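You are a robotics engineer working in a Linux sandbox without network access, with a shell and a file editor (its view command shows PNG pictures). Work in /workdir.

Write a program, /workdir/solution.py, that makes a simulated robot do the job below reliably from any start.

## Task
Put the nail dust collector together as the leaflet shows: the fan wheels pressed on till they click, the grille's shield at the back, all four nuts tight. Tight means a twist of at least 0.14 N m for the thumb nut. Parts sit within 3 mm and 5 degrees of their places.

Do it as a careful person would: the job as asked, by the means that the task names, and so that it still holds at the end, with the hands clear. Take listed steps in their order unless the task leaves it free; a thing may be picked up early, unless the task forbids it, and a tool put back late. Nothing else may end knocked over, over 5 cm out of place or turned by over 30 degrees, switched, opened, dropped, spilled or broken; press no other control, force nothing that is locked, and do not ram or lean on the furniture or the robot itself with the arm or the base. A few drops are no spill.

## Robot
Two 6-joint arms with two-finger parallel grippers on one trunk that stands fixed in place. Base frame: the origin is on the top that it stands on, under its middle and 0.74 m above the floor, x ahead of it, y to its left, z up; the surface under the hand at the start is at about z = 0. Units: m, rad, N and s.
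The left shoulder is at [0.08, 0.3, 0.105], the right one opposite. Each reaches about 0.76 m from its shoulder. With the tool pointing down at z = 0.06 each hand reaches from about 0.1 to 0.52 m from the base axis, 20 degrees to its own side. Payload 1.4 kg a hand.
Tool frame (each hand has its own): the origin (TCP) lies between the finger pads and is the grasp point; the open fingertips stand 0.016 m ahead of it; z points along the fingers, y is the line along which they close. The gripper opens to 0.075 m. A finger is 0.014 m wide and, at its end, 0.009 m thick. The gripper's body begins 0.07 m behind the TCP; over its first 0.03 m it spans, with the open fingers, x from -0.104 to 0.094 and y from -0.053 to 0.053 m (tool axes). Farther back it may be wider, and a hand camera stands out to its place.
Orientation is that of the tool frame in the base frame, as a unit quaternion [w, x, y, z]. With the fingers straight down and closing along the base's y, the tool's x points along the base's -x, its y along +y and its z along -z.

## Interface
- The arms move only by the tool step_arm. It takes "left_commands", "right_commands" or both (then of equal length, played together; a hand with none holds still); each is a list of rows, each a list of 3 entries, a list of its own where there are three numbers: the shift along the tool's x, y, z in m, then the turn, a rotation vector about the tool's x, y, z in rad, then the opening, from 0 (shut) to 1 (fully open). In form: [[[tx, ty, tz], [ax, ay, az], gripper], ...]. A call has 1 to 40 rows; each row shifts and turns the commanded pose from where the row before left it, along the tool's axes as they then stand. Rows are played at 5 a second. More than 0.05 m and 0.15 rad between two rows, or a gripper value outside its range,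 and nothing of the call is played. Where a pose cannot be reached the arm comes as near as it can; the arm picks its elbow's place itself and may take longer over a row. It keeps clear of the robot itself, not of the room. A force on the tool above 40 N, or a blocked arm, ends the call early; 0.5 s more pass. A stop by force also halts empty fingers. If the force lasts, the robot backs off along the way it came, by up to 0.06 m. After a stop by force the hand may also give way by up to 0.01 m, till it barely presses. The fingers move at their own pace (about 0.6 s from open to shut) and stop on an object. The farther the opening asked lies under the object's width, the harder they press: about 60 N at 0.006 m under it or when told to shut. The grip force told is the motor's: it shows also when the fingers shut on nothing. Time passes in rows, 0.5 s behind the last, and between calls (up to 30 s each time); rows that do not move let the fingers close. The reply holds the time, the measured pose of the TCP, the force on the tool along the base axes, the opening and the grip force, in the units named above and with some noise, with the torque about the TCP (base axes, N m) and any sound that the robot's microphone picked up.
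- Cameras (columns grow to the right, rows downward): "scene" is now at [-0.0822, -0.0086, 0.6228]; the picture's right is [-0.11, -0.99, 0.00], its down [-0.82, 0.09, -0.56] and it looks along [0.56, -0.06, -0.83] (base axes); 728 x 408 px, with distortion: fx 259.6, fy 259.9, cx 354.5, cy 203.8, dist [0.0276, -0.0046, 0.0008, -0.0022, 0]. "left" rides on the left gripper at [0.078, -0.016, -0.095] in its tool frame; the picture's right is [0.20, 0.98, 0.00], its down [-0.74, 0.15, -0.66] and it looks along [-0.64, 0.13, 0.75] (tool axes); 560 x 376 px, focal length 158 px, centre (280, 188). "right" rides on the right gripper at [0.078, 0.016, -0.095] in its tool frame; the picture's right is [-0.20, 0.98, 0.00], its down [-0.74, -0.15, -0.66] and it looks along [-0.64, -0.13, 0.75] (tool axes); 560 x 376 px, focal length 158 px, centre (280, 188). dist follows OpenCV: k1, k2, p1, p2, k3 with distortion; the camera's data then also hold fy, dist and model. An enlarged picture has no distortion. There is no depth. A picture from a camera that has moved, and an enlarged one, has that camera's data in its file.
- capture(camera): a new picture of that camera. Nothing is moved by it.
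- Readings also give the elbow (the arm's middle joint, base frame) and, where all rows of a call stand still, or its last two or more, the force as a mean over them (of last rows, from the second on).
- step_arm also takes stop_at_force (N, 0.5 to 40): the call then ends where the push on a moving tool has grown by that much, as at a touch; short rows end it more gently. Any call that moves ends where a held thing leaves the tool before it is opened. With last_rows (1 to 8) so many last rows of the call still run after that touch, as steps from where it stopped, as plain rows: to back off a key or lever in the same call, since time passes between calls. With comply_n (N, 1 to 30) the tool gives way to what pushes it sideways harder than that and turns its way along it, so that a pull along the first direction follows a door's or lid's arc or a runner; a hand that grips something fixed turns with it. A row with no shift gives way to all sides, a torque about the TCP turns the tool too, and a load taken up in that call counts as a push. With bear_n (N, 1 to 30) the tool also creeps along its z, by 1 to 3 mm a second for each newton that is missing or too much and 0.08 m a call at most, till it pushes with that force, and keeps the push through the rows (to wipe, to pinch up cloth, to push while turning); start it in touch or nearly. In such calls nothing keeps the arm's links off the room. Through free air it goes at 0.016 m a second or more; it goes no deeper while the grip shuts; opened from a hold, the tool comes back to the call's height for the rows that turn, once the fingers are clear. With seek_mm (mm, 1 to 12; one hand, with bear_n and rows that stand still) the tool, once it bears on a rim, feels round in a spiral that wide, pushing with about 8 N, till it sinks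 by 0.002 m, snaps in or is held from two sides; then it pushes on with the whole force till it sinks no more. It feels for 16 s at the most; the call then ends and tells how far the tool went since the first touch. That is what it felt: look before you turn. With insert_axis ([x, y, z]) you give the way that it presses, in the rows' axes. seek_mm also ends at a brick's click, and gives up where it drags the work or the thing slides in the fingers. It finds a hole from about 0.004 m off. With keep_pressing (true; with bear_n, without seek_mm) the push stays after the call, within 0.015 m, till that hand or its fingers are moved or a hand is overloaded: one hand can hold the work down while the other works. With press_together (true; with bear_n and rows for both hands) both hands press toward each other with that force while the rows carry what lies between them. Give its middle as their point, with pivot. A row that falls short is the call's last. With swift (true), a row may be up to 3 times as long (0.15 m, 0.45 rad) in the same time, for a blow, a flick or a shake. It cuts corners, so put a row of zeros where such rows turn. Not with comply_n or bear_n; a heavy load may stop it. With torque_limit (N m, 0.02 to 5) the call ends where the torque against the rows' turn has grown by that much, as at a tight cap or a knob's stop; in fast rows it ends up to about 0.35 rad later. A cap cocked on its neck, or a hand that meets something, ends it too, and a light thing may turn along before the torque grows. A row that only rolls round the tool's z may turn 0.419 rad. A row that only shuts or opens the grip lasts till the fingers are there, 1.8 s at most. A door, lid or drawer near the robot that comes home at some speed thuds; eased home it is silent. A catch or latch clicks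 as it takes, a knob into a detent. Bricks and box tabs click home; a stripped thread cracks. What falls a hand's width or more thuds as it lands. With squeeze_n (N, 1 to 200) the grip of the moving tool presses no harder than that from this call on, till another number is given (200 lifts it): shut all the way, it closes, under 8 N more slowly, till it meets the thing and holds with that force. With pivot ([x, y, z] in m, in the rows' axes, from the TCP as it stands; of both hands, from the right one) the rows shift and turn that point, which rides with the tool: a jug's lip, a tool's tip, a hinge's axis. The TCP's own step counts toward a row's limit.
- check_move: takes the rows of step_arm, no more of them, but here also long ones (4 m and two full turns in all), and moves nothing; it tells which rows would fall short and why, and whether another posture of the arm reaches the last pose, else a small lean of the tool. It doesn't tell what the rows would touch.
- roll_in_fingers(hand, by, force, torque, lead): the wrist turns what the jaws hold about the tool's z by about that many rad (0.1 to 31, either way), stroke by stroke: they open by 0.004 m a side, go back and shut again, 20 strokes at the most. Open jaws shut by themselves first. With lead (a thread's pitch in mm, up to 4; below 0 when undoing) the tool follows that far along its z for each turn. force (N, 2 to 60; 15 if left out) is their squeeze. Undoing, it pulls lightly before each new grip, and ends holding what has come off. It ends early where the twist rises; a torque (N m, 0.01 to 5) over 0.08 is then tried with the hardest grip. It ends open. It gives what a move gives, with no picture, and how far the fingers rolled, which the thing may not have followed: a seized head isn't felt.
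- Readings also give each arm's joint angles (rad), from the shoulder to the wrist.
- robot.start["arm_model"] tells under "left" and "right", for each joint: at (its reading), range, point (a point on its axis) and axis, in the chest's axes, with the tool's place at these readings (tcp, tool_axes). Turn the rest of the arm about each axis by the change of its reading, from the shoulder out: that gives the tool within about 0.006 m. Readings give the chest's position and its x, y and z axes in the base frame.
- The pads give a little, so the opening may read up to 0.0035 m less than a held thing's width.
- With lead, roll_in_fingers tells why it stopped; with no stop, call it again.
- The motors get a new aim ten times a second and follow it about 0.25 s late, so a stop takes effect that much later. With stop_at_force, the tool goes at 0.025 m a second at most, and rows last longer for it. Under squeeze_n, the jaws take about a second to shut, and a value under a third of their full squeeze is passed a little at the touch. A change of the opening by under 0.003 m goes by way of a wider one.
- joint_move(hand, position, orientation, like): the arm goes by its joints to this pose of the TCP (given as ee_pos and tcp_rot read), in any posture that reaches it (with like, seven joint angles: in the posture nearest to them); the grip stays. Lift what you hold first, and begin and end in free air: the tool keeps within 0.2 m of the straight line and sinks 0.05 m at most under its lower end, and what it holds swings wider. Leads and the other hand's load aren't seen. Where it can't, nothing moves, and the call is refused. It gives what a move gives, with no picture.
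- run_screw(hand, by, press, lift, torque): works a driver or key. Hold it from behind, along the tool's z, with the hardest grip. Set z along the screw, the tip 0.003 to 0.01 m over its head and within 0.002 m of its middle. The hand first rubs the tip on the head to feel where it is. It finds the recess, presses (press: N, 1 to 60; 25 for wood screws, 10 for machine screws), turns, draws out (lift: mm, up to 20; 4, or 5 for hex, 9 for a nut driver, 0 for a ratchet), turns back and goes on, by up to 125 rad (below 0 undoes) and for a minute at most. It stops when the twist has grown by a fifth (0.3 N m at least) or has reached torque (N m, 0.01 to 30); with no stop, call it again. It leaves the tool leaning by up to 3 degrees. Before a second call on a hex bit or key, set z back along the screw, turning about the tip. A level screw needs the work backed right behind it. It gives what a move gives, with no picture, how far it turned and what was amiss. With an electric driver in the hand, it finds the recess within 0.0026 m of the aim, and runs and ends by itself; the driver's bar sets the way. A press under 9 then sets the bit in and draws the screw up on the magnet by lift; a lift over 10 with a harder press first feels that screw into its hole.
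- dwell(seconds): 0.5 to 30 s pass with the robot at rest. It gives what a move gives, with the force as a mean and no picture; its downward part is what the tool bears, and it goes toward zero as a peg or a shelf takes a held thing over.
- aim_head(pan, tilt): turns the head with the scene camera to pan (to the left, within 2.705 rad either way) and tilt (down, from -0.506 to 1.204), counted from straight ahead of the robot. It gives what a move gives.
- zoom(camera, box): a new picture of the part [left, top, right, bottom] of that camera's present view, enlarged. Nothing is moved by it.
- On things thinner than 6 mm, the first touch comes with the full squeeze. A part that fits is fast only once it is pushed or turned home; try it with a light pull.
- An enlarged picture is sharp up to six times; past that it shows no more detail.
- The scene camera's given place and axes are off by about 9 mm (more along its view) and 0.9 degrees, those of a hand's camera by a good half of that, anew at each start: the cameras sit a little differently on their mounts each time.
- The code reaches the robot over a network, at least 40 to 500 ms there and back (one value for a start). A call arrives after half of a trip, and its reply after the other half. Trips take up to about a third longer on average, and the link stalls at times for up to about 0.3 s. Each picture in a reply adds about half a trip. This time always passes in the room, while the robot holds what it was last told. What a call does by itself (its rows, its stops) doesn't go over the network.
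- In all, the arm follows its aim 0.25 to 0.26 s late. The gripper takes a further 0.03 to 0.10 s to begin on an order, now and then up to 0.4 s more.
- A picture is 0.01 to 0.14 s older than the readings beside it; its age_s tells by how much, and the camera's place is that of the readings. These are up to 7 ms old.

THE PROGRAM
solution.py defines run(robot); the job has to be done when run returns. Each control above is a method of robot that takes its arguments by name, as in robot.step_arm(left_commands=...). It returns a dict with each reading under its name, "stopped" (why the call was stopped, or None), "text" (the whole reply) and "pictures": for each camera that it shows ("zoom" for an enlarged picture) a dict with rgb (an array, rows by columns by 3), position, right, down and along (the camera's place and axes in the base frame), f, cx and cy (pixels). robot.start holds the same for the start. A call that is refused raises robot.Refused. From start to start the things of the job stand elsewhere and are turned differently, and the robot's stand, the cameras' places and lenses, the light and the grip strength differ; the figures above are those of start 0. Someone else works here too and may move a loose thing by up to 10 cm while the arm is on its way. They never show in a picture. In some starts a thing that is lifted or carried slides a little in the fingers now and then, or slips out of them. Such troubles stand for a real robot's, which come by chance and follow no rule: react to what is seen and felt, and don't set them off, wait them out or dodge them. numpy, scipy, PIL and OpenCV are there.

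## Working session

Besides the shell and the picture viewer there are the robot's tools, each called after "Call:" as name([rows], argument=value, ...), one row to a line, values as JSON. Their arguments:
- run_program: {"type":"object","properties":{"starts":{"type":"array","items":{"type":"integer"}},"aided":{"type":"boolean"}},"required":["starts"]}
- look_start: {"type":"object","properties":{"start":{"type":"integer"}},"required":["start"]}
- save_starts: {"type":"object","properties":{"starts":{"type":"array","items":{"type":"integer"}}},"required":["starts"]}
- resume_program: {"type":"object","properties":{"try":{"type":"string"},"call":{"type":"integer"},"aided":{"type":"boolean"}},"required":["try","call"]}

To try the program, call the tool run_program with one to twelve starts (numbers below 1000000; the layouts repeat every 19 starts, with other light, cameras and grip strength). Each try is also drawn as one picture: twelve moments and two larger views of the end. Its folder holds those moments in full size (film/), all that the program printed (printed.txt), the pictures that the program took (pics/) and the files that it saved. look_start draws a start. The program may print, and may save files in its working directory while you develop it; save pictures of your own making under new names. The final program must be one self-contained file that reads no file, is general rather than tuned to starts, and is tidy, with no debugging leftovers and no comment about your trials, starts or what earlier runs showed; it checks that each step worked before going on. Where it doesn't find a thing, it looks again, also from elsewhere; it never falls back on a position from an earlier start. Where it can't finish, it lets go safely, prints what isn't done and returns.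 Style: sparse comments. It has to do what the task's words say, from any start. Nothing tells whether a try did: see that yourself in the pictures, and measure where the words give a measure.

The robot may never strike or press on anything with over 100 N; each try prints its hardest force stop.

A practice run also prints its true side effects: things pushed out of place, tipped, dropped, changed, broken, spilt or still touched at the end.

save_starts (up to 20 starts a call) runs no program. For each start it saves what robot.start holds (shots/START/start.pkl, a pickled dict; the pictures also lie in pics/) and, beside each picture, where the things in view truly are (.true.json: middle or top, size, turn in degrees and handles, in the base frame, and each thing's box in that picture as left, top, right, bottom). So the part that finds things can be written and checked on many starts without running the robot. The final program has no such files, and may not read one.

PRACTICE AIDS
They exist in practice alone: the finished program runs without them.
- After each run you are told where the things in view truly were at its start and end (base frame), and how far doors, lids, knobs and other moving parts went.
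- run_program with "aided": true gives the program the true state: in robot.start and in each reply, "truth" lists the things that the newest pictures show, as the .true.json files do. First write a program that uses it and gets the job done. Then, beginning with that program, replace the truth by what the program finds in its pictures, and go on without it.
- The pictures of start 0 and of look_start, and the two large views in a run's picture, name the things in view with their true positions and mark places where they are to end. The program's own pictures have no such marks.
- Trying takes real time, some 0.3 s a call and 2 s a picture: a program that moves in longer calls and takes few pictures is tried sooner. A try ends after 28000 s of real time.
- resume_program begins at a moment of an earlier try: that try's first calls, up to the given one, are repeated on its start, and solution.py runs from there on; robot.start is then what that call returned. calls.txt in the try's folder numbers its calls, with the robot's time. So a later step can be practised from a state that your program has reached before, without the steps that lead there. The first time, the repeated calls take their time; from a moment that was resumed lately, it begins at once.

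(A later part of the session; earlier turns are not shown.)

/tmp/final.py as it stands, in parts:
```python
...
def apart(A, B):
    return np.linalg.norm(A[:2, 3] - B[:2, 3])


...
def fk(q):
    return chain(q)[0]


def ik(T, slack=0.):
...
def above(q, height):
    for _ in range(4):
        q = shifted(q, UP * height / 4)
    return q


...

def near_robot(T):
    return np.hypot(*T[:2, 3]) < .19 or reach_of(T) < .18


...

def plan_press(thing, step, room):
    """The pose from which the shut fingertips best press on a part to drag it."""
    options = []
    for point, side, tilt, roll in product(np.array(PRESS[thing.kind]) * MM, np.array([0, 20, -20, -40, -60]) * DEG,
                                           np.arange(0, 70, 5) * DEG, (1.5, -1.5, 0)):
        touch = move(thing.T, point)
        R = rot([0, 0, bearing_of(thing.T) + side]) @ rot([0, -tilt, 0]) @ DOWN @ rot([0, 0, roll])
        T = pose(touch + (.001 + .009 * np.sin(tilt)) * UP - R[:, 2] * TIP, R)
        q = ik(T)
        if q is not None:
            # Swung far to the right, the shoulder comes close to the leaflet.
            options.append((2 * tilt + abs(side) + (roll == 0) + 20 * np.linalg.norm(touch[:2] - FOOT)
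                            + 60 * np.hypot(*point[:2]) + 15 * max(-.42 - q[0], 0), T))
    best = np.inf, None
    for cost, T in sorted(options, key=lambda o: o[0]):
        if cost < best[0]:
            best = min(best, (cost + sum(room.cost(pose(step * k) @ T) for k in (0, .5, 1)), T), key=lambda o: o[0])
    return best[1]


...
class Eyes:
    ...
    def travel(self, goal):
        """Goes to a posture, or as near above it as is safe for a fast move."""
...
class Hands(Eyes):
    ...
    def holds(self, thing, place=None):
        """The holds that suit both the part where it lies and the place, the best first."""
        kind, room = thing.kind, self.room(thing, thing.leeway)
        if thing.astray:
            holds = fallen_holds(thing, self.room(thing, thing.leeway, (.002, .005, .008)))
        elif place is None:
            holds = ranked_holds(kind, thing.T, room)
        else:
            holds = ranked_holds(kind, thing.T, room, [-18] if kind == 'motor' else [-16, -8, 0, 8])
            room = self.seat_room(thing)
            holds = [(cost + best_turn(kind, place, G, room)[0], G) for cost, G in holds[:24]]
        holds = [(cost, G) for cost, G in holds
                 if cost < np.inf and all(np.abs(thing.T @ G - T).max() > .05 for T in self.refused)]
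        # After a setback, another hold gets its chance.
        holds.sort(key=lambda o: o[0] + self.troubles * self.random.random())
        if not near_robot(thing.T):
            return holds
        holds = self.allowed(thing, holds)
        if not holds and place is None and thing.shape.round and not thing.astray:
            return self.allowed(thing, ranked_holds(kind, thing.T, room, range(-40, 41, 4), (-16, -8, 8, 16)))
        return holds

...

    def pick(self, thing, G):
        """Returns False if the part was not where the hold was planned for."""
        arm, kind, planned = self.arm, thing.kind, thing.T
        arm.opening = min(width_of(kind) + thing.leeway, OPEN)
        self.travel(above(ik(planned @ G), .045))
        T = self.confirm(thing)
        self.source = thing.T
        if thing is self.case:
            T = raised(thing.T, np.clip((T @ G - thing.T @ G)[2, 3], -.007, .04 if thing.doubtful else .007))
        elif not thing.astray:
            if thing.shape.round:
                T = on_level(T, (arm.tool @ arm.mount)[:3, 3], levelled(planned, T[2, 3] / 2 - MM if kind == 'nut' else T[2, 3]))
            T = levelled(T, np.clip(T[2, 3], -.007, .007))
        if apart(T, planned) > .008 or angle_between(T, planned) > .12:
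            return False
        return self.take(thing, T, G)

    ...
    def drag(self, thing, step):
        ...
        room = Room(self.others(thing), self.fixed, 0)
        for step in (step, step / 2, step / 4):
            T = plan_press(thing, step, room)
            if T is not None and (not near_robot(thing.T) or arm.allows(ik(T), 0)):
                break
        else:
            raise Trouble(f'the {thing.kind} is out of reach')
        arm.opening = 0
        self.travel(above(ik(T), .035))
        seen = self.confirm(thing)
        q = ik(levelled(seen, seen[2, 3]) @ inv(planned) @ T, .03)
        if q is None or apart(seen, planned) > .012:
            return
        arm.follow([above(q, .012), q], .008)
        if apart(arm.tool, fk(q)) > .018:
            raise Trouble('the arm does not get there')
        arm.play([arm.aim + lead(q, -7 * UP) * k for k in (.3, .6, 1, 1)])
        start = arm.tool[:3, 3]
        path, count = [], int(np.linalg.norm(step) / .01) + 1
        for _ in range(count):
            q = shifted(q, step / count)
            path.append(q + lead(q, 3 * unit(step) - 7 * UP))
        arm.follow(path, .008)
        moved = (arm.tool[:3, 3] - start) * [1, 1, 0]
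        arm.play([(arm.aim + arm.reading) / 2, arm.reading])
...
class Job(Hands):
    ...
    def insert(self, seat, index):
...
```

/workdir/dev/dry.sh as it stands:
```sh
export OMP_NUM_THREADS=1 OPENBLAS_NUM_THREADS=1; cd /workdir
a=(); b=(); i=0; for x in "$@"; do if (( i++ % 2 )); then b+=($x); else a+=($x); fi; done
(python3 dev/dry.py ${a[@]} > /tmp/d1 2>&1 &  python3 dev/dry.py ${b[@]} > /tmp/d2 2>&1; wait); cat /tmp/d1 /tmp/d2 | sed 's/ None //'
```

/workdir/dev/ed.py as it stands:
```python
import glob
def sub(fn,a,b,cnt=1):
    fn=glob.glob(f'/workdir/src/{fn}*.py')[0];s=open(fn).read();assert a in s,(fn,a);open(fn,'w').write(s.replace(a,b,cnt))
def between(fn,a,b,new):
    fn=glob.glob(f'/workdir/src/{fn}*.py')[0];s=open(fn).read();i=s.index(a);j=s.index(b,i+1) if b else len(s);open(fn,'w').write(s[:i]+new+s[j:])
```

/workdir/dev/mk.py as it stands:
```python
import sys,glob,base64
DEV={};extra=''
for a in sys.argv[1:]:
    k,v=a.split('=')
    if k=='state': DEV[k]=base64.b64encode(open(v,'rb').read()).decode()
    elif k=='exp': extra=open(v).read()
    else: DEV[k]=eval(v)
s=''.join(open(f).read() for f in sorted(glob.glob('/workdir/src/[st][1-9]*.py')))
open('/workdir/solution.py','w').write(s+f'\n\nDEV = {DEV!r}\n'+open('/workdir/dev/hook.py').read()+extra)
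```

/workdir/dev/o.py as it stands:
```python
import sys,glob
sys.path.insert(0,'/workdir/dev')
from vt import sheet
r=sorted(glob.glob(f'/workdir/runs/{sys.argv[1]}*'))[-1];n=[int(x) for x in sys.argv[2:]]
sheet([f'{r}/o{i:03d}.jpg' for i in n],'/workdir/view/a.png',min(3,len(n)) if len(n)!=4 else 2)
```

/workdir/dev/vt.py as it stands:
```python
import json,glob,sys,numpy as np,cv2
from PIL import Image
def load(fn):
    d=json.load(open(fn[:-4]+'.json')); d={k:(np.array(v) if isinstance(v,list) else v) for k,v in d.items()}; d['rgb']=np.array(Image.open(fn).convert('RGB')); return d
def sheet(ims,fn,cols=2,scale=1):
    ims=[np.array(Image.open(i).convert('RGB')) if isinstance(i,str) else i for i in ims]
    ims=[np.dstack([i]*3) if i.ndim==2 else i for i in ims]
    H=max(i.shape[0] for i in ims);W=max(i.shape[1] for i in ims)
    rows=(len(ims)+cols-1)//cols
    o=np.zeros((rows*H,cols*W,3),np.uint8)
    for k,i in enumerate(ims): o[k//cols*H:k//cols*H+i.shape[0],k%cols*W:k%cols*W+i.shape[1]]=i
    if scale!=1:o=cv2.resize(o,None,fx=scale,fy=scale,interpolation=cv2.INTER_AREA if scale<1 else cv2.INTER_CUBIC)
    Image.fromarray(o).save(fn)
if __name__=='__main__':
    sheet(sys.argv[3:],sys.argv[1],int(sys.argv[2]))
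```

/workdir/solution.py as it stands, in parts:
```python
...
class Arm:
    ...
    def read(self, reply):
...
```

Call:
run_program(starts=[1,2,5,8,9,13], aided=true)

```text
start 1: the program ran to its end; ended at 355 s after 231 calls; force stops 0; side effects: dc filter0 is still touched; picture: runs/049_start1/film.png
truly, at the start (base frame, m): dust collector case middle [0.48, -0.216, 0.041], turned 142.0 degrees; pleated filter middle [0.565, -0.407, 0.011], turned 146.0 degrees; fan motor middle [0.332, -0.06, 0.014], turned 15.0 degrees; pleated filter middle [0.656, -0.507, 0.011], turned -151.0 degrees; fan guard middle [0.518, -0.565, 0.011], turned 131.0 degrees; top grille middle [0.345, -0.354, 0.014], turned 137.0 degrees; wrist rest middle [0.683, -0.349, 0.018], turned -55.0 degrees; fan wheel middle [0.171, -0.205, 0.008], turned 132.0 degrees; fan wheel middle [0.099, -0.039, 0.008], turned 136.0 degrees; thumb nut middle [0.39, -0.093, 0.008], turned 75.0 degrees; thumb nut middle [0.282, -0.213, 0.008], turned 42.0 degrees; thumb nut middle [0.304, 0.033, 0.008], turned 163.0 degrees; thumb nut middle [0.18, -0.008, 0.008], turned 98.0 degrees; bamboo tray middle [0.252, 0.426, 0.015], turned 45.0 degrees; dust collector leaflet middle [0.249, -0.604, 0.133], turned 134.0 degrees
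truly, at the end (base frame, m): dust collector case middle [0.318, -0.085, 0.041], turned 141.0 degrees; pleated filter middle [0.506, -0.151, 0.011], turned -79.0 degrees; fan motor middle [0.189, 0.069, 0.014], turned 60.0 degrees; pleated filter middle [0.656, -0.507, 0.011], turned -151.0 degrees; fan guard middle [0.518, -0.565, 0.011], turned 131.0 degrees; top grille middle [0.345, -0.354, 0.014], turned 137.0 degrees; wrist rest middle [0.683, -0.349, 0.018], turned -55.0 degrees; fan wheel middle [0.171, -0.205, 0.008], turned 132.0 degrees; fan wheel middle [0.099, -0.039, 0.008], turned 136.0 degrees; thumb nut middle [0.434, -0.475, 0.008], turned -105.0 degrees; thumb nut middle [0.282, -0.213, 0.008], turned 42.0 degrees; thumb nut middle [0.157, 0.122, 0.008], turned -108.0 degrees; thumb nut middle [0.18, -0.008, 0.008], turned 98.0 degrees; bamboo tray middle [0.252, 0.426, 0.015], turned 45.0 degrees

start 2: the program ran to its end; ended at 365 s after 224 calls; force stops 0; side effects: none; picture: runs/049_start2/film.png
truly, at the start (base frame, m): dust collector case middle [0.486, -0.269, 0.041], turned 143.0 degrees; fan motor middle [0.291, 0.009, 0.014], turned -33.0 degrees; pleated filter middle [0.548, -0.476, 0.011], turned 134.0 degrees; fan motor middle [0.264, -0.107, 0.014], turned -133.0 degrees; pleated filter middle [0.657, -0.524, 0.011], turned 145.0 degrees; fan guard middle [0.486, -0.584, 0.011], turned -54.0 degrees; top grille middle [0.317, -0.406, 0.014], turned 141.0 degrees; wrist rest middle [0.713, -0.428, 0.018], turned 135.0 degrees; fan wheel middle [0.19, -0.23, 0.008], turned -34.0 degrees; fan wheel middle [0.063, -0.103, 0.008], turned -21.0 degrees; thumb nut middle [0.348, -0.121, 0.008],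 turned -135.0 degrees; thumb nut middle [0.403, -0.017, 0.008], turned 113.0 degrees; thumb nut middle [0.231, -0.154, 0.008], turned -58.0 degrees; thumb nut middle [0.171, -0.094, 0.008], turned 83.0 degrees; bamboo tray middle [0.288, 0.391, 0.015], turned 45.0 degrees; dust collector leaflet middle [0.242, -0.609, 0.133], turned 132.0 degrees
truly, at the end (base frame, m): dust collector case middle [0.391, -0.182, 0.041], turned 111.0 degrees; fan motor middle [0.291, 0.009, 0.014], turned -33.0 degrees; pleated filter middle [0.585, -0.246, 0.011], turned -39.0 degrees; fan motor middle [0.209, -0.032, 0.014], turned -132.0 degrees; pleated filter middle [0.657, -0.524, 0.011], turned 145.0 degrees; fan guard middle [0.486, -0.584, 0.011], turned -54.0 degrees; top grille middle [0.317, -0.406, 0.014], turned 141.0 degrees; wrist rest middle [0.713, -0.428, 0.018], turned 135.0 degrees; fan wheel middle [0.19, -0.23, 0.008], turned -34.0 degrees; fan wheel middle [0.063, -0.103, 0.008], turned -21.0 degrees; thumb nut middle [0.198, 0.045, 0.008], turned -89.0 degrees; thumb nut middle [0.403, -0.017, 0.008], turned 113.0 degrees; thumb nut middle [0.231, -0.154, 0.008], turned -58.0 degrees; thumb nut middle [0.171, -0.094, 0.008], turned 83.0 degrees; bamboo tray middle [0.288, 0.391, 0.015], turned 45.0 degrees

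start 5: the program ran to its end; ended at 433 s after 252 calls; force stops 0; side effects: dc filter0 is still touched; picture: runs/049_start5/film.png
truly, at the start (base frame, m): dust collector case middle [0.542, -0.262, 0.041], turned 134.0 degrees; fan motor middle [0.195, 0.016, 0.014], turned -92.0 degrees; pleated filter middle [0.621, -0.45, 0.011], turned 84.0 degrees; fan motor middle [0.186, -0.192, 0.014], turned -61.0 degrees; pleated filter middle [0.697, -0.561, 0.011], turned 101.0 degrees; fan guard middle [0.575, -0.661, 0.011], turned -40.0 degrees; top grille middle [0.38, -0.424, 0.014], turned 144.0 degrees; fan wheel middle [0.303, -0.247, 0.008], turned -61.0 degrees; fan wheel middle [0.276, -0.069, 0.008], turned 49.0 degrees; thumb nut middle [0.412, -0.166, 0.008], turned 49.0 degrees; thumb nut middle [0.325, -0.129, 0.008], turned -129.0 degrees; thumb nut middle [0.369, -0.057, 0.008], turned -12.0 degrees; thumb nut middle [0.426, -0.091, 0.008], turned -173.0 degrees; bamboo tray middle [0.323, 0.356, 0.015], turned 45.0 degrees; dust collector leaflet middle [0.298, -0.664, 0.133], turned 132.0 degrees
truly, at the end (base frame, m): dust collector case middle [0.275, -0.045, 0.041], turned 140.0 degrees; fan motor middle [0.369, -0.3, 0.014], turned -138.0 degrees; pleated filter middle [0.557, -0.248, 0.011], turned 64.0 degrees; fan motor middle [0.186, -0.192, 0.014], turned -61.0 degrees; pleated filter middle [0.697, -0.561, 0.011], turned 101.0 degrees; fan guard middle [0.575, -0.661, 0.011], turned -40.0 degrees; top grille middle [0.38, -0.424, 0.014], turned 144.0 degrees; wrist rest middle [0.736, -0.425, 0.018], turned -47.0 degrees; fan wheel middle [0.303, -0.247, 0.008], turned -61.0 degrees; fan wheel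 middle [0.137, 0.144, 0.008], turned 7.0 degrees; thumb nut middle [0.412, -0.166, 0.008], turned 49.0 degrees; thumb nut middle [0.445, -0.353, 0.008], turned 95.0 degrees; thumb nut middle [0.272, -0.311, 0.008], turned -58.0 degrees; thumb nut middle [0.426, -0.091, 0.008], turned -173.0 degrees; bamboo tray middle [0.323, 0.356, 0.015], turned 45.0 degrees

start 8: the program ran to its end; ended at 446 s after 256 calls; force stops 0; side effects: none; picture: runs/049_start8/film.png
truly, at the start (base frame, m): dust collector case middle [0.52, -0.307, 0.041], turned 137.0 degrees; fan motor middle [0.39, -0.166, 0.014], turned -129.0 degrees; pleated filter middle [0.617, -0.463, 0.011], turned 140.0 degrees; fan motor middle [0.462, -0.1, 0.014], turned 123.0 degrees; pleated filter middle [0.699, -0.568, 0.011], turned -93.0 degrees; fan guard middle [0.557, -0.622, 0.011], turned -44.0 degrees; top grille middle [0.362, -0.441, 0.014], turned 138.0 degrees; wrist rest middle [0.729, -0.427, 0.018], turned 134.0 degrees; fan wheel middle [0.211, -0.282, 0.008], turned 163.0 degrees; fan wheel middle [0.213, -0.086, 0.008], turned 33.0 degrees; thumb nut middle [0.301, -0.154, 0.008], turned -52.0 degrees; thumb nut middle [0.376, -0.219, 0.008], turned 123.0 degrees; thumb nut middle [0.344, -0.093, 0.008], turned 76.0 degrees; thumb nut middle [0.302, 0.061, 0.008], turned -175.0 degrees; bamboo tray middle [0.323, 0.356, 0.015], turned 45.0 degrees; dust collector leaflet middle [0.24, -0.62, 0.133], turned 131.0 degrees
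truly, at the end (base frame, m): dust collector case middle [0.259, -0.059, 0.041], turned 141.0 degrees; fan motor middle [0.39, -0.166, 0.014], turned -129.0 degrees; pleated filter middle [0.419, -0.406, 0.011], turned 25.0 degrees; fan motor middle [0.462, -0.1, 0.014], turned 123.0 degrees; pleated filter middle [0.699, -0.568, 0.011], turned -93.0 degrees; fan guard middle [0.557, -0.622, 0.011], turned -44.0 degrees; top grille middle [0.362, -0.441, 0.014], turned 138.0 degrees; wrist rest middle [0.729, -0.427, 0.018], turned 134.0 degrees; fan wheel middle [0.211, -0.282, 0.008], turned 163.0 degrees; fan wheel middle [0.131, 0.141, 0.008], turned -12.0 degrees; thumb nut middle [0.332, -0.284, 0.008], turned 173.0 degrees; thumb nut middle [0.376, -0.219, 0.008], turned 123.0 degrees; thumb nut middle [0.444, -0.151, 0.008], turned 122.0 degrees; thumb nut middle [0.302, 0.061, 0.008], turned -175.0 degrees; bamboo tray middle [0.323, 0.356, 0.015], turned 45.0 degrees; dust collector leaflet middle [0.24, -0.62, 0.133], turned 131.0 degrees

start 9: the program ran to its end; ended at 399 s after 256 calls; force stops 0; side effects: dc filter0 is still touched; picture: runs/049_start9/film.png
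truly, at the start (base frame, m): dust collector case middle [0.46, -0.202, 0.041], turned 135.0 degrees; fan motor middle [0.323, -0.098, 0.014], turned 157.0 degrees; pleated filter middle [0.563, -0.407, 0.011], turned 132.0 degrees; fan motor middle [0.212, 0.036, 0.014], turned -167.0 degrees; pleated filter middle [0.431, -0.486, 0.011], turned -36.0 degrees; fan guard middle [0.555, -0.597, 0.011], turned 112.0 degrees; top grille middle [0.305, -0.361, 0.014], turned 142.0 degrees; wrist rest middle [0.701, -0.38, 0.018], turned -25.0 degrees; fan wheel middle [0.196, -0.152, 0.008], turned 1.0 degrees; fan wheel middle [0.074, -0.113, 0.008], turned -117.0 degrees; thumb nut middle [0.42, -0.042, 0.008], turned 62.0 degrees; thumb nut middle [0.341, -0.022, 0.008], turned 27.0 degrees; thumb nut middle [0.238, -0.017, 0.008], turned -145.0 degrees; thumb nut middle [0.286, 0.021, 0.008], turned 145.0 degrees; bamboo tray middle [0.252, 0.426, 0.015], turned 45.0 degrees; dust collector leaflet middle [0.212, -0.586, 0.133], turned 136.0 degrees
truly, at the end (base frame, m): dust collector case middle [0.364, -0.128, 0.041], turned 120.0 degrees; fan motor middle [0.164, 0.089, 0.014], turned -158.0 degrees; pleated filter middle [0.451, -0.296, 0.011], turned 120.0 degrees; fan motor middle [0.212, 0.036, 0.014], turned -167.0 degrees; pleated filter middle [0.585, -0.184, 0.011], turned -60.0 degrees; fan guard middle [0.555, -0.597, 0.011], turned 112.0 degrees; top grille middle [0.305, -0.361, 0.014], turned 142.0 degrees; wrist rest middle [0.701, -0.38, 0.018], turned -25.0 degrees; fan wheel middle [0.196, -0.152, 0.008], turned 1.0 degrees; fan wheel middle [0.074, -0.113, 0.008], turned -117.0 degrees; thumb nut middle [0.461, -0.4, 0.008], turned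 -26.0 degrees; thumb nut middle [0.256, 0.08, 0.008], turned 29.0 degrees; thumb nut middle [0.238, -0.017, 0.008], turned -145.0 degrees; thumb nut middle [0.286, 0.021, 0.008], turned 145.0 degrees; bamboo tray middle [0.252, 0.426, 0.015], turned 45.0 degrees; dust collector leaflet middle [0.212, -0.586, 0.133], turned 136.0 degrees

start 13: the program ran to its end; ended at 675 s after 333 calls; force stops 0; side effects: dc filter1 is still touched; picture: runs/049_start13/film.png
truly, at the start (base frame, m): dust collector case middle [0.518, -0.317, 0.041], turned 136.0 degrees; fan motor middle [0.293, -0.269, 0.014], turned -33.0 degrees; pleated filter middle [0.642, -0.514, 0.011], turned 33.0 degrees; fan motor middle [0.524, -0.134, 0.014], turned 141.0 degrees; pleated filter middle [0.739, -0.58, 0.011], turned -61.0 degrees; fan guard middle [0.556, -0.623, 0.011], turned 155.0 degrees; top grille middle [0.373, -0.44, 0.014], turned 135.0 degrees; wrist rest middle [0.775, -0.434, 0.018], turned 125.0 degrees; fan wheel middle [0.201, -0.287, 0.008], turned 147.0 degrees; fan wheel middle [0.137, -0.182, 0.008], turned 128.0 degrees; thumb nut middle [0.385, -0.19, 0.008], turned 179.0 degrees; thumb nut middle [0.475, -0.16, 0.008], turned -76.0 degrees; thumb nut middle [0.204, -0.102, 0.008], turned 131.0 degrees; thumb nut middle [0.39, -0.054, 0.008], turned 131.0 degrees; bamboo tray middle [0.323, 0.356, 0.015], turned 45.0 degrees; dust collector leaflet middle [0.202, -0.54, 0.133], turned 134.0 degrees
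truly, at the end (base frame, m): dust collector case middle [0.303, -0.062, 0.041], turned 135.0 degrees; fan motor middle [0.293, -0.269, 0.014], turned -33.0 degrees; pleated filter middle [0.536, -0.207, 0.011], turned 131.0 degrees; fan motor middle [0.524, -0.134, 0.014], turned 141.0 degrees; pleated filter middle [0.423, -0.222, 0.011], turned -32.0 degrees; fan guard middle [0.556, -0.623, 0.011], turned 155.0 degrees; top grille middle [0.373, -0.44, 0.014], turned 135.0 degrees; wrist rest middle [0.775, -0.434, 0.018], turned 125.0 degrees; fan wheel middle [0.201, -0.287, 0.008], turned 147.0 degrees; fan wheel middle [0.137, -0.182, 0.008], turned 128.0 degrees; thumb nut middle [0.381, -0.188, 0.008], turned -180.0 degrees; thumb nut middle [0.475, -0.16, 0.008], turned -76.0 degrees; thumb nut middle [0.27, -0.329, 0.008], turned 88.0 degrees; thumb nut middle [0.18, 0.123, 0.008], turned 131.0 degrees; bamboo tray middle [0.323, 0.356, 0.015], turned 45.0 degrees; dust collector leaflet middle [0.202, -0.54, 0.133], turned 134.0 degrees
```

```bash
cd /workdir; for s in 1 2 5 8 9 13; do echo "== $s"; grep -E "TROUBLE|examine|turn over|pinched|DROP|NO FLIP|put |real|Error" runs/049_start$s/log.txt | awk '/DROP|NO FLIP/{f=1} f' | cut -c1-170; done; python3 - <<'E'
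import pickle
for s in (1,2,5,8,9,13):
    log,_=pickle.load(open(f'/workdir/runs/049_start{s}/log.pkl','rb'))
    print(s,[(t['centre'],t['tilt']) for t in [l for l in log if l[3].get('truth')][-1][3]['truth'] if 'filter' in t['name']])
E
```

```text
== 1
162 231s DROP flip [ 477.  -249.7  130. ] [0.8 0.6 0.1] 
164 234s TROUBLE flipped for a test 
185 262s examine filter 0.79 [ 560.  -184.8    0. ] [ 561.2 -186.3   -1.7] 0 #18
185 262s examine filter 0.79 [ 560.  -184.8    0. ] [ 561.2 -186.3   -1.7] 0 #19
199 298s DROP flip [ 477.  -249.7  130. ] [0.8 0.6 0.1] 
201 301s TROUBLE flipped for a test 
222 327s examine filter 0.74 [ 504.4 -151.4   -0. ] [ 504.6 -152.4   -2.2] 3 #22
222 327s examine filter 0.74 [ 504.4 -151.4   -0. ] [ 504.6 -152.4   -2.2] 3 #23
231 355s real 457 cpu 92 
== 2
143 229s DROP flip [ 506.8 -353.9  130. ] [0.9 0.4 0.1] 
145 232s TROUBLE flipped for a test 
166 262s examine filter 0.76 [ 583.9 -249.    -0. ] [ 588.1 -250.    -2.9] 1 #17
166 262s examine filter 0.76 [ 583.9 -249.    -0. ] [ 588.1 -250.    -2.9] 1 #18
182 305s TROUBLE the arm does not get there 
203 335s TROUBLE the arm does not get there 
224 365s TROUBLE the arm does not get there 
224 365s real 432 cpu 77 
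== 5
185 298s DROP flip [ 477.  -249.7  130. ] [1.  0.1 0.1] 
187 301s TROUBLE flipped for a test 
208 332s examine filter 0.82 [ 570.5 -237.9    0. ] [ 572.2 -236.5   -2.1] 2 #21
208 332s examine filter 0.82 [ 570.5 -237.9    0. ] [ 572.2 -236.5   -2.1] 2 #22
221 370s DROP flip [ 477.  -249.7  130. ] [1.  0.1 0.1] 
223 373s TROUBLE flipped for a test 
244 404s examine filter 0.78 [ 556.  -249.6    0. ] [ 557.  -248.4   -1.3] 1 #25
244 404s examine filter 0.78 [ 556.  -249.6    0. ] [ 557.  -248.4   -1.3] 1 #26
252 433s real 509 cpu 89 
== 8
171 262s DROP flip [ 477.  -350.3  130. ] [ 0.8 -0.6  0.1] 
173 266s TROUBLE flipped for a test 
194 295s examine filter 0.36 [ 455.5 -333.9    0. ] [ 416.  -393.3   35.9] 174 #20
194 295s examine filter 0.36 [ 455.5 -333.9    0. ] [ 416.  -393.3   35.9] 174 #21
206 313s examine filter 0.81 [ 411.4 -412.5    2.2] [ 417.9 -407.2   18.1] 176 #23
206 313s examine filter 0.81 [ 411.4 -412.5    2.2] [ 417.9 -407.2   18.1] 176 #24
214 339s examine filter 0.65 [ 417.5 -407.6   -2.2] [ 418.4 -407.3   18. ] 177 #25
214 339s examine filter 0.65 [ 417.5 -407.6   -2.2] [ 418.4 -407.3   18. ] 177 #26
214 339s TROUBLE the filter cannot be turned over 
235 390s examine filter 0.73 [ 418.  -407.7   -2.3] [ 418.1 -407.8   19.1] 179 #28
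235 390s examine filter 0.73 [ 418.  -407.7   -2.3] [ 418.1 -407.8   19.1] 179 #29
235 390s TROUBLE the filter cannot be turned over 
256 446s examine filter 0.71 [ 417.9 -407.9   -1.2] [ 417.9 -408.2   19.3] 179 #31
256 446s examine filter 0.71 [ 417.9 -407.9   -1.2] [ 417.9 -408.2   19.3] 179 #32
256 446s TROUBLE the filter cannot be turned over 
256 446s real 584 cpu 153 
== 9
160 232s DROP flip [ 509.6 -282.   130. ] [0.9 0.5 0.1] 
162 235s TROUBLE flipped for a test 
183 262s examine filter 0.84 [ 585.2 -188.8    0. ] [ 587.4 -190.7   -2.8] 1 #18
183 262s examine filter 0.84 [ 585.2 -188.8    0. ] [ 587.4 -190.7   -2.8] 1 #19
206 314s DROP flip [ 509.6 -318.   130. ] [0.9 0.4 0.1] 
208 317s TROUBLE flipped for a test 
229 344s examine filter 0.82 [ 596. -274.   -0.] [ 595.3 -275.7   -1.4] 6 #24
229 344s examine filter 0.82 [ 596. -274.   -0.] [ 595.3 -275.7   -1.4] 6 #25
244 385s put [-0.7 -0.7  0.6 -0.2  0.4 -0.1] 
256 399s real 485 cpu 95 
== 13
210 416s DROP flip [ 479.7 -283.2  130. ] [0.9 0.5 0.1] 
212 420s TROUBLE flipped for a test 
239 464s examine filter 0.0 [ 457.5 -294.7    0. ] [ 464.5 -269.5   24.3] 166 #22
239 464s examine filter 0.0 [ 457.5 -294.7    0. ] [ 464.5 -269.5   24.3] 166 #23
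251 485s examine filter 0.06 [ 489.5 -235.6   -0.3] [ 526.6 -214.8   -3.5] 173 #25
251 485s examine filter 0.06 [ 489.5 -235.6   -0.3] [ 526.6 -214.8   -3.5] 173 #26
278 551s DROP flip [ 479.7 -283.2  130. ] [0.9 0.5 0.1] 
280 554s TROUBLE flipped for a test 
316 613s examine filter 0.7 [ 532.4 -211.    -0. ] [ 532.7 -210.4   -2.3] 2 #31
316 613s examine filter 0.7 [ 532.4 -211.    -0. ] [ 532.7 -210.4   -2.3] 2 #32
324 642s examine filter 0.73 [ 419.7 -226.9    0. ] [ 420.3 -225.7   -0.9] 1 #33
324 642s examine filter 0.73 [ 419.7 -226.9    0. ] [ 420.3 -225.7   -0.9] 1 #34
333 675s real 820 cpu 241 
1 [([0.506, -0.151, 0.011], 0), ([0.656, -0.507, 0.011], 0)]
2 [([0.585, -0.246, 0.011], 0), ([0.657, -0.524, 0.011], 0)]
5 [([0.557, -0.248, 0.011], 0), ([0.697, -0.561, 0.011], 0)]
8 [([0.419, -0.406, 0.011], 180), ([0.699, -0.568, 0.011], 0)]
9 [([0.451, -0.296, 0.011], 0), ([0.585, -0.184, 0.011], 0)]
13 [([0.536, -0.207, 0.011], 0), ([0.423, -0.222, 0.011], 0)]
```

```bash
cd /workdir; cp -al runs/049_* keep/; awk '/DROP/{f=1} f' runs/049_start2/log.txt | grep -v survey | cut -c1-200 | head -40; echo; awk '/DROP/{f=1} f' runs/049_start13/log.txt | grep -v -E "survey (gr|re|gu|wh|mo|nu)"  | cut -c1-200 | head -24; python3 dev/o.py runs/049_start13 22 23 24 25 26 27
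```

```text
143 229s DROP flip [ 506.8 -353.9  130. ] [0.9 0.4 0.1] 
145 232s TROUBLE flipped for a test 
158 242s measure case 0.71 [-0. -0.  0. -0.  0. -0.] #16
166 262s examine filter 0.76 [ 583.9 -249.    -0. ] [ 588.1 -250.    -2.9] 1 #17
166 262s examine filter 0.76 [ 583.9 -249.    -0. ] [ 588.1 -250.    -2.9] 1 #18
166 262s fetch filter [ 588.1 -250. ] [np.float64(2.6)] 
170 285s measure filter 0.62 [-12.  -14.7  11.3  -2.1   1.4   0.2] #19
170 285s bring filter 5.3 [(np.float64(1.4), None)] [-0.1 -0.1 -0. ] 
174 293s measure filter 0.57 [11.1 12.3 -1.7 -1.7  1.9  0.3] #20
174 293s fetch filter [ 590.3 -248.8] [np.float64(2.7)] 
177 300s fell short [ 0.4  0.6 -0.5 -2.9  0.2  0.5] 
181 304s fell short [ 0.4  0.1 -0.2 -3.3  0.2  0.3] 
182 305s TROUBLE the arm does not get there 
195 316s measure case 0.71 [ 0.  0.  0. -0.  0.  0.] #21
195 316s fetch filter [ 583.8 -249. ] [np.float64(2.4)] 
198 331s fell short [ 0.3 -1.3  1.2 -3.3  0.3  0.2] 
202 334s fell short [ 0.3 -1.1  1.  -3.6  0.2  0.2] 
203 335s TROUBLE the arm does not get there 
216 346s measure case 0.72 [-0. -0. -0. -0.  0. -0.] #22
216 346s fetch filter [ 583.8 -248.9] [np.float64(2.4)] 
219 360s fell short [ 0.2  0.2 -0.9 -3.9  0.2  0.4] 
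223 364s fell short [ 0.2  1.2 -0.3 -3.5  0.2  0. ] 
224 365s TROUBLE the arm does not get there 
224 365s real 432 cpu 77 

210 416s DROP flip [ 479.7 -283.2  130. ] [0.9 0.5 0.1] 
212 420s TROUBLE flipped for a test 
218 430s fell short [-11.2   1.9   8.2  -6.2 -10.7   7.5] 
229 434s measure case 0.71 [-0. -0. -0.  0.  0.  0.] #21
229 434s survey filter [(np.float64(0.35), 738.0, -582.0)] 
239 464s examine filter 0.0 [ 457.5 -294.7    0. ] [ 464.5 -269.5   24.3] 166 #22
239 464s examine filter 0.0 [ 457.5 -294.7    0. ] [ 464.5 -269.5   24.3] 166 #23
243 474s search filter [ 457.5 -294.7] [] [(0.33, 489.0, -236.0, -0.0), (0.26, 503.0, -224.0, -0.0)] #24
251 485s examine filter 0.06 [ 489.5 -235.6   -0.3] [ 526.6 -214.8   -3.5] 173 #25
251 485s examine filter 0.06 [ 489.5 -235.6   -0.3] [ 526.6 -214.8   -3.5] 173 #26
251 485s bring filter inf [(np.float64(3.4), None)] [-0.2  0.2 -0. ] 
255 507s measure filter 0.68 [ 1.2 -0.7 -1.8  0.3 -0.3  0.3] #27
257 511s pressed [-1.1  4.5 -7.2] 
259 521s dragged [-235.7  216.4   -0. ] [-232.7  213.5    0. ] 
262 524s measure filter 0.61 [-2.2 -1.6 -2.8 -0.1 -0.2  0.4] #28
262 524s fetch filter [ 508.2 -367.9] [np.float64(0.6), np.float64(1.1), np.float64(2.1)] 
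266 529s measure filter 0.74 [-1.6  1.6 -1.  -0.2 -0.1 -0.3] #29
272 540s at grasp filter 1.4 [ 1.5  0.4  0.2 -0.1  0.2  0.2] [ 0.5 -0.5 -0.7  0.4  0.6  0.5] 
273 541s grip 4.3 52.1 [ 0.8 -0.   0.4  0.   0.   0. ] 
278 551s DROP flip [ 479.7 -283.2  130. ] [0.9 0.5 0.1] 
280 554s TROUBLE flipped for a test 
286 565s fell short [ 6.4  0.5 10.6 -6.7 -0.1 -6.3] 
297 569s measure case 0.7 [ 0.  -0.  -0.1 -0.   0.  -0. ] #30
297 569s survey filter [(np.float64(0.41), 532.0, -211.0), (np.float64(0.33), 420.0, -227.0)] Traceback (most recent call last):
  File "/workdir/dev/o.py", line 4, in <module>
    r=sorted(glob.glob(f'/workdir/runs/{sys.argv[1]}*'))[-1];n=[int(x) for x in sys.argv[2:]]
      ~~~~~~~~~~~~~~~~~~~~~~~~~~~~~~~~~~~~~~~~~~~~~~~~~~^^^^
IndexError: list index out of range
```

View /workdir/view/a.png

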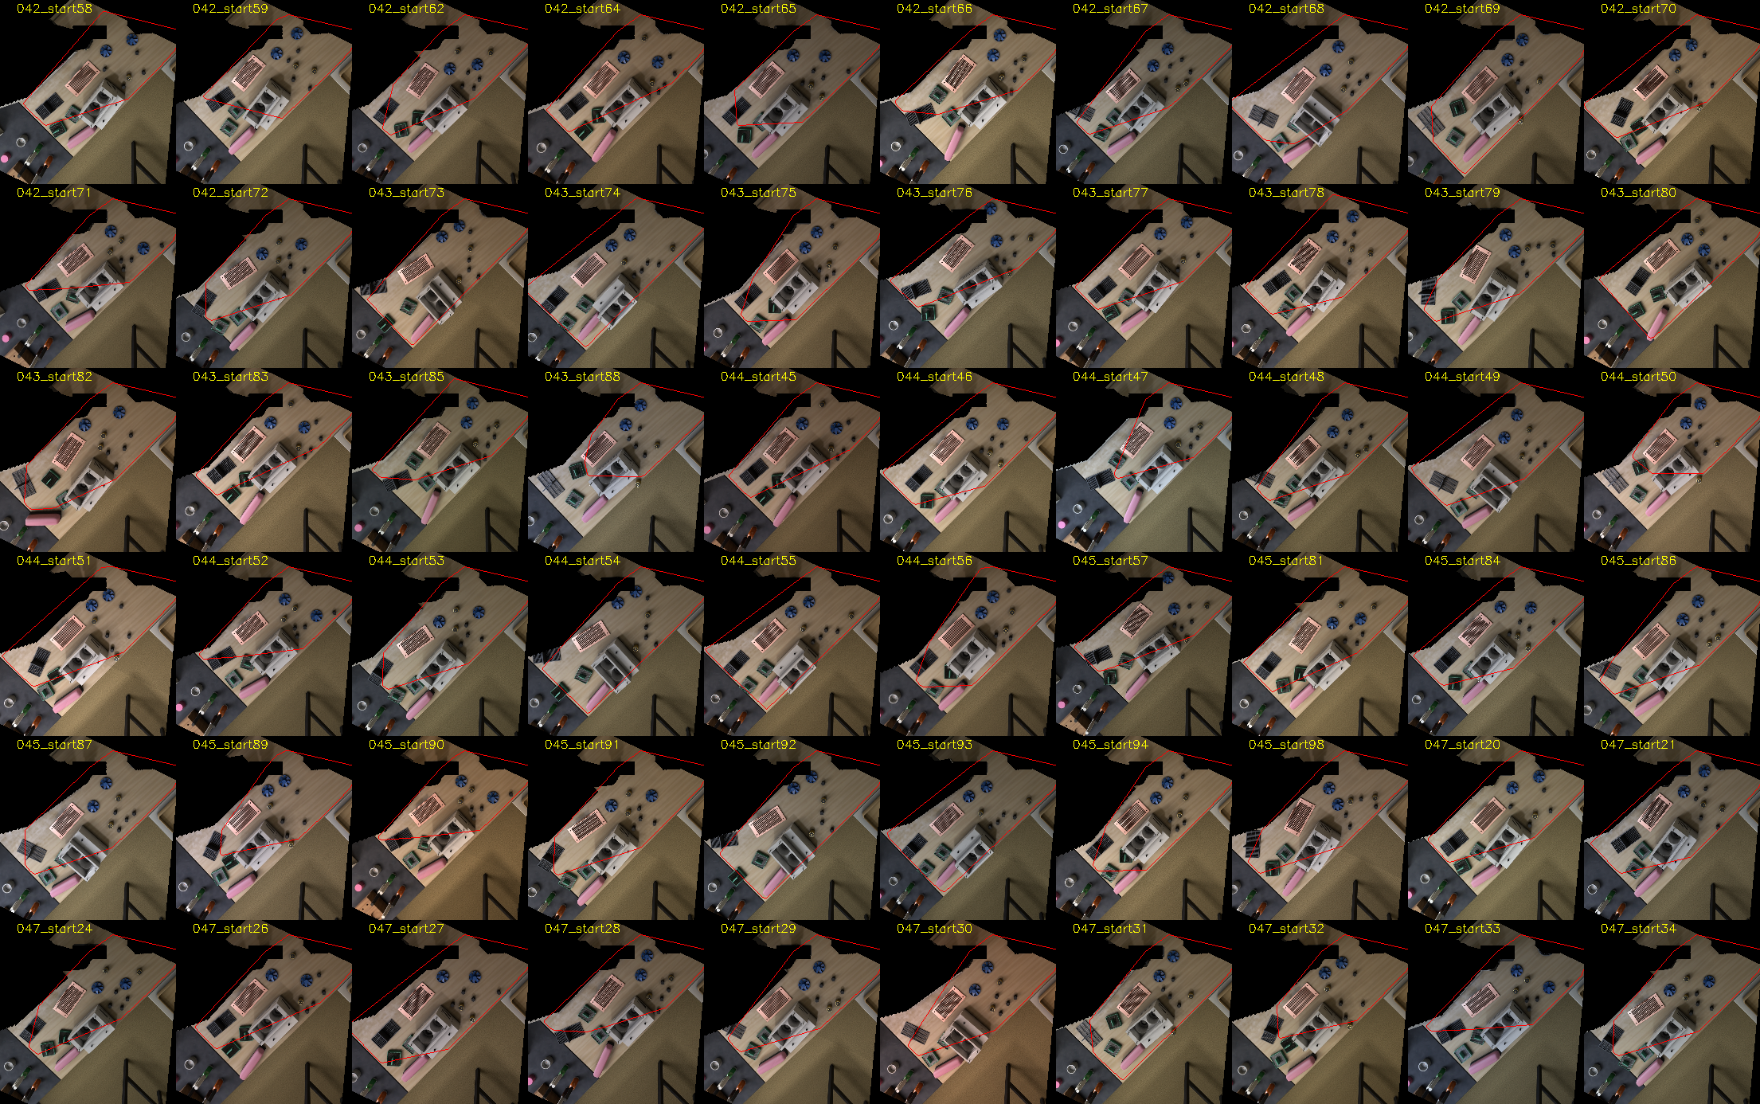

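```bash
cd /workdir; python3 - <<'E'
import pickle,numpy as np
log,_=pickle.load(open('/workdir/runs/049_start2/log.pkl','rb'))
for l in log:
    if 174<=l[0]<=181 and 'right_joint angles' in l[3]: print(l[0],l[1],l[3]['right_joint angles'],l[3]['text'][:0],[x for x in l[3]['text'].split('\n') if 'short' in x or 'reach' in x][:1])
    elif 174<=l[0]<=181: print(l[0],l[1],l[3]['text'][:200])
E
grep calibrate runs/049_start2/log.txt | tail -1; python3 dev/o.py 049_start13 22 23 24 25 26 27
```

```text
174 zoom 2.66 times; it has an f, cx and cy of its own
175 check_move every row is in reach
176 step_arm [0.113, 0.981, 0.0, 0.536, 1.216, 1.389, -0.819]  []
177 step_arm [0.106, 0.991, 0.0, 0.531, 1.225, 1.386, -0.824]  []
178 joint_move [0.11, 0.995, 0.0, 0.541, 1.22, 1.388, -0.824]  []
179 check_move every row is in reach
180 step_arm [0.113, 0.981, 0.0, 0.534, 1.216, 1.386, -0.824]  []
181 step_arm [0.106, 0.983, 0.0, 0.536, 1.218, 1.386, -0.827]  []
120 188s calibrate [ 0.  -0.4 -0.7  6.7 -0.3  4. ] [ 0.4 -3.6 -0.7] [25.8 -3.8 -7.4] 
```

```bash
cd /workdir; python3 - <<'E'
import pickle,numpy as np
log,_=pickle.load(open('/workdir/runs/049_start2/log.pkl','rb'))
for l in log:
    if 167<=l[0]<=182 and 'right_joint angles' in l[3]: print(l[0],l[1],l[3]['right_joint angles'],l[3]['right_ee_pos'],l[3]['right_wrist_force'],l[3]['right_moment'],len(l[2].get('right_commands',[])))
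print([l for l in log if l[0]==180][0][3]['text'][:600]);print(np.array([r[0]+r[1] for r in [l for l in log if l[0]==180][0][2]['right_commands']]).round(4))
E
grep -h "fell short" keep/04[2456]*/log.txt | cut -c1-90 | head -30
```

```text
168 step_arm [0.119, 0.918, 0.0, 0.581, 1.248, 1.389, -0.845] [0.5931, -0.2389, 0.107] [-14.7, -0.6, -5.6] [-0.04, -0.12, 0.0] 4
169 step_arm [0.103, 0.927, 0.0, 0.613, 1.258, 1.386, -0.84] [0.586, -0.2476, 0.0921] [-10.1, 0.2, -5.3] [-0.06, -0.03, 0.03] 2
172 step_arm [0.059, 0.881, 0.0, 0.822, 1.168, 1.566, 1.372] [0.5868, -0.2245, 0.0666] [9.2, -0.5, 1.9] [0.01, 0.1, 0.11] 17
173 step_arm [0.049, 0.878, 0.0, 0.829, 1.164, 1.564, 1.372] [0.587, -0.2295, 0.0666] [-1.5, 1.1, -2.8] [-0.01, -0.03, -0.02] 2
176 step_arm [0.113, 0.981, 0.0, 0.536, 1.216, 1.389, -0.819] [0.6068, -0.2394, 0.0895] [-6.4, -0.3, -4.1] [0.09, -0.39, -0.09] 17
177 step_arm [0.106, 0.991, 0.0, 0.531, 1.225, 1.386, -0.824] [0.6054, -0.2427, 0.0851] [-6.2, -0.1, -1.7] [-0.01, -0.44, 0.0] 2
178 joint_move [0.11, 0.995, 0.0, 0.541, 1.22, 1.388, -0.824] [0.605, -0.2411, 0.0804] [-5.6, 0.0, -2.2] [0.01, -0.13, 0.02] 0
180 step_arm [0.113, 0.981, 0.0, 0.534, 1.216, 1.386, -0.824] [0.607, -0.2388, 0.0902] [-3.1, -1.2, -3.3] [0.05, -0.43, 0.0] 1
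181 step_arm [0.106, 0.983, 0.0, 0.536, 1.218, 1.386, -0.827] [0.6066, -0.2428, 0.0883] [-9.5, -0.7, -4.9] [0.0, -0.47, -0.04] 2
182 joint_move [0.108, 0.988, 0.0, 0.543, 1.211, 1.388, -0.827] [0.6071, -0.2421, 0.0846] [-9.0, 0.0, -3.6] [0.01, -0.11, 0.01] 0
clock: 302.6
left_ee_pos: [0.3973, 0.295, 0.1266]
left_tcp_rot: [-0.009, 0.0, 1.0, -0.003]
left_wrist_force: [-0.4, 0.8, 0.6]
left_moment: [-0.01, -0.01, 0.0]
left_finger_gap: 0.0751
left_grip_force: 0.1
left_joint angles: [0.01, 0.447, 0.0, 1.272, 1.44, 1.562, 0.01]
left_elbow: [0.1945, 0.3004, 0.3431]
right_ee_pos: [0.607, -0.2388, 0.0902]
right_tcp_rot: [0.221, -0.456, 0.862, 0.014]
right_wrist_force: [-3.1, -1.2, -3.3]
right_moment: [0.05, -0.43, 0.0]
right_finger_gap: 0.0279
right_grip_force: 0.1
right_joint angles: [0.113, 0.981, 0.0, 0.534, 1.216, 1.386, -0.824]
right_elbow: [0.2976, -0
[[ 0.0042  0.0128 -0.0037 -0.0417  0.0285 -0.0064]]
636 914s fell short [ 0.5 -2.  -4.6  4.5  3.2  2.5] 
674 951s fell short [ 0.1 -1.  -5.   4.5  1.9  1.4] 
712 987s fell short [ 0.4 -1.8 -4.9  4.8  2.8  2. ] 
750 1022s fell short [ 0.2 -1.5 -5.   4.9  2.3  1.6] 
788 1059s fell short [ 0.7 -1.6 -4.5  4.2  2.6  1.9] 
826 1094s fell short [ 0.6 -1.6 -4.9  4.8  2.7  2.2] 
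908 1180s fell short [ 0.9 -1.8 -5.1  5.1  2.7  1.7] 
946 1215s fell short [ 0.4 -0.7 -5.2  5.1  3.1  2.4] 
984 1250s fell short [ 1.  -1.8 -4.9  4.7  2.9  2.2] 
1022 1286s fell short [ 1.  -1.4 -4.8  4.7  2.6  2.3] 
1060 1324s fell short [ 0.5 -1.6 -4.1  3.9  2.3  1.9] 
1098 1360s fell short [ 0.3 -1.5 -4.6  4.2  2.6  1.8] 
1186 1449s fell short [ 0.4 -2.1 -5.   4.8  1.8  1.2] 
1229 1486s fell short [ 0.  -2.6 -4.4  4.3  2.   1.2] 
1272 1524s fell short [ 0.2 -2.  -4.2  3.9  2.1  1.8] 
1315 1561s fell short [ 0.6 -2.9 -4.6  4.5  2.8  1.9] 
1358 1599s fell short [ 0.3 -1.4 -4.6  4.8  2.1  1.8] 
1406 1640s fell short [ 0.6 -3.4 -2.1  2.3  2.4  1.4] 
1501 1734s fell short [ 1.  -2.2 -3.   2.8  3.6  2.7] 
1582 1822s fell short [ 0.9 -1.7 -4.8  4.7  2.7  1.9] 
1620 1858s fell short [ 0.8 -0.8 -5.6  5.6  3.4  2.8] 
1657 1893s fell short [ 0.  -3.2 -4.7  4.7  3.   1.8] 
1688 1932s fell short [ 0.9 -0.8 -2.   2.5  2.3  1.4] 
433 656s fell short [-0.  -1.6  0.4 -1.5  4.2 -0.6] 
437 660s fell short [-0.2 -0.7  0.3 -1.3  4.1 -0.5] 
152 254s fell short [ 0.5 -0.  -0.5  0.4  0.5 -2.4] 
207 348s fell short [10.6 -0.7  0.3 -1.5  5.7 -7.9] 
424 581s fell short [ 0.4 -0.3  0.1  0.5  2.4  0.9] 
```

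View /workdir/view/a.png

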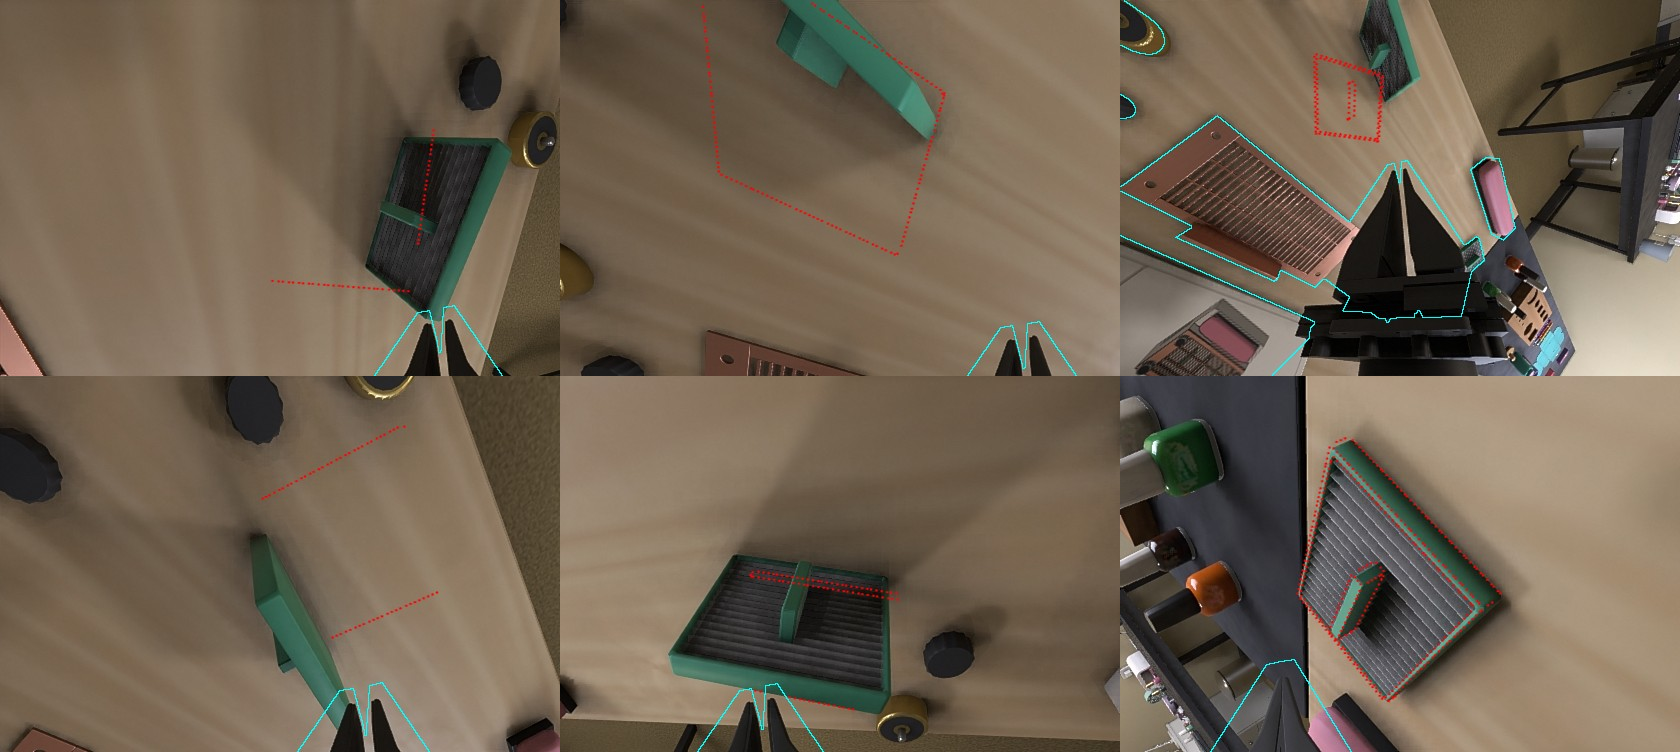

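```bash
cd /workdir; cat > /tmp/p.py <<'E'
import sys; sys.path.insert(0,'/workdir/dev')
from ed import *
sub('s9',"""        holds = [(cost, G) for cost, G in holds
                 if cost < np.inf and all(np.abs(thing.T @ G - T).max() > .05 for T in self.refused)]
""","""        holds = [(cost, G) for cost, G in holds if cost < np.inf and untried(thing.T @ G, self.refused)]
""")
sub('s9',"""    def pick(self, thing, G):""",'''    def approach(self, T, height):
        """Goes to just above a pose; one that the arm does not get to is not tried again."""
        self.refused.append(T)
        self.travel(above(ik(T), height))
        self.refused.pop()

    def pick(self, thing, G):''')
sub('s9',"        self.travel(above(ik(planned @ G), .045))\n","        self.approach(planned @ G, .045)\n")
sub('s9',"        self.travel(above(ik(T), .035))\n","        self.approach(T, .035)\n")
sub('s9',"plan_press(thing, step, room)","plan_press(thing, step, room, self.refused)")
sub('s9',"""        if apart(arm.tool, fk(q)) > .018:
""","""        if apart(arm.tool, fk(q)) > .018:
            self.refused.append(T)
""")
sub('s8',"def plan_press(thing, step, room):","def plan_press(thing, step, room, refused):")
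sub('s8',"""        if q is not None:
            # Swung""","""        if q is not None and untried(T, refused):
            # Swung""")
sub('s8',"""def near_robot(T):""","""def untried(T, refused):
    return all(np.abs(T - other).max() > .05 for other in refused)


def near_robot(T):""")
E
python3 /tmp/p.py; grep -n plan_press dev/*.py | head -3; time bash dev/dry.sh 3 2>&1 | tail -5 | cut -c1-200; python3 dev/final.py /tmp/final.py; python3 dev/mk.py; cp -r src bak/src_050
```

```text
dev/dry.py:38:            T=plan_press(t,step,room)
    self.drag(thing, step)
    ~~~~~~~~~^^^^^^^^^^^^^
  File "/workdir/dev/dry.py", line 38, in drag
    T=plan_press(t,step,room)
TypeError: plan_press() missing 1 required positional argument: 'refused'
never used: []
long lines: 0 of 2460
real	0m16.918s
user	0m16.583s
sys	0m0.489s
```

```bash
cd /workdir; sed -i 's/plan_press(t,step,room)/plan_press(t,step,room,[])/' dev/dry.py; bash dev/dry.sh 3 2>&1 | tail -3 | cut -c1-200; python3 dev/mk.py; python3 -c "import ast;ast.parse(open('solution.py').read())"; grep -n "^DEV" solution.py
```

```text
3 stow-whe stow-mot stow-nut drag-fil(14 q1=-0.26 t15) stow-fil stow-gri drag-gua(26 q1=-0.52 t45) drag-fil(26 q1=-0.32 t45) turns:15 drag-res(24 q1=-0.27 t55) 34s
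2500:DEV = {}
```

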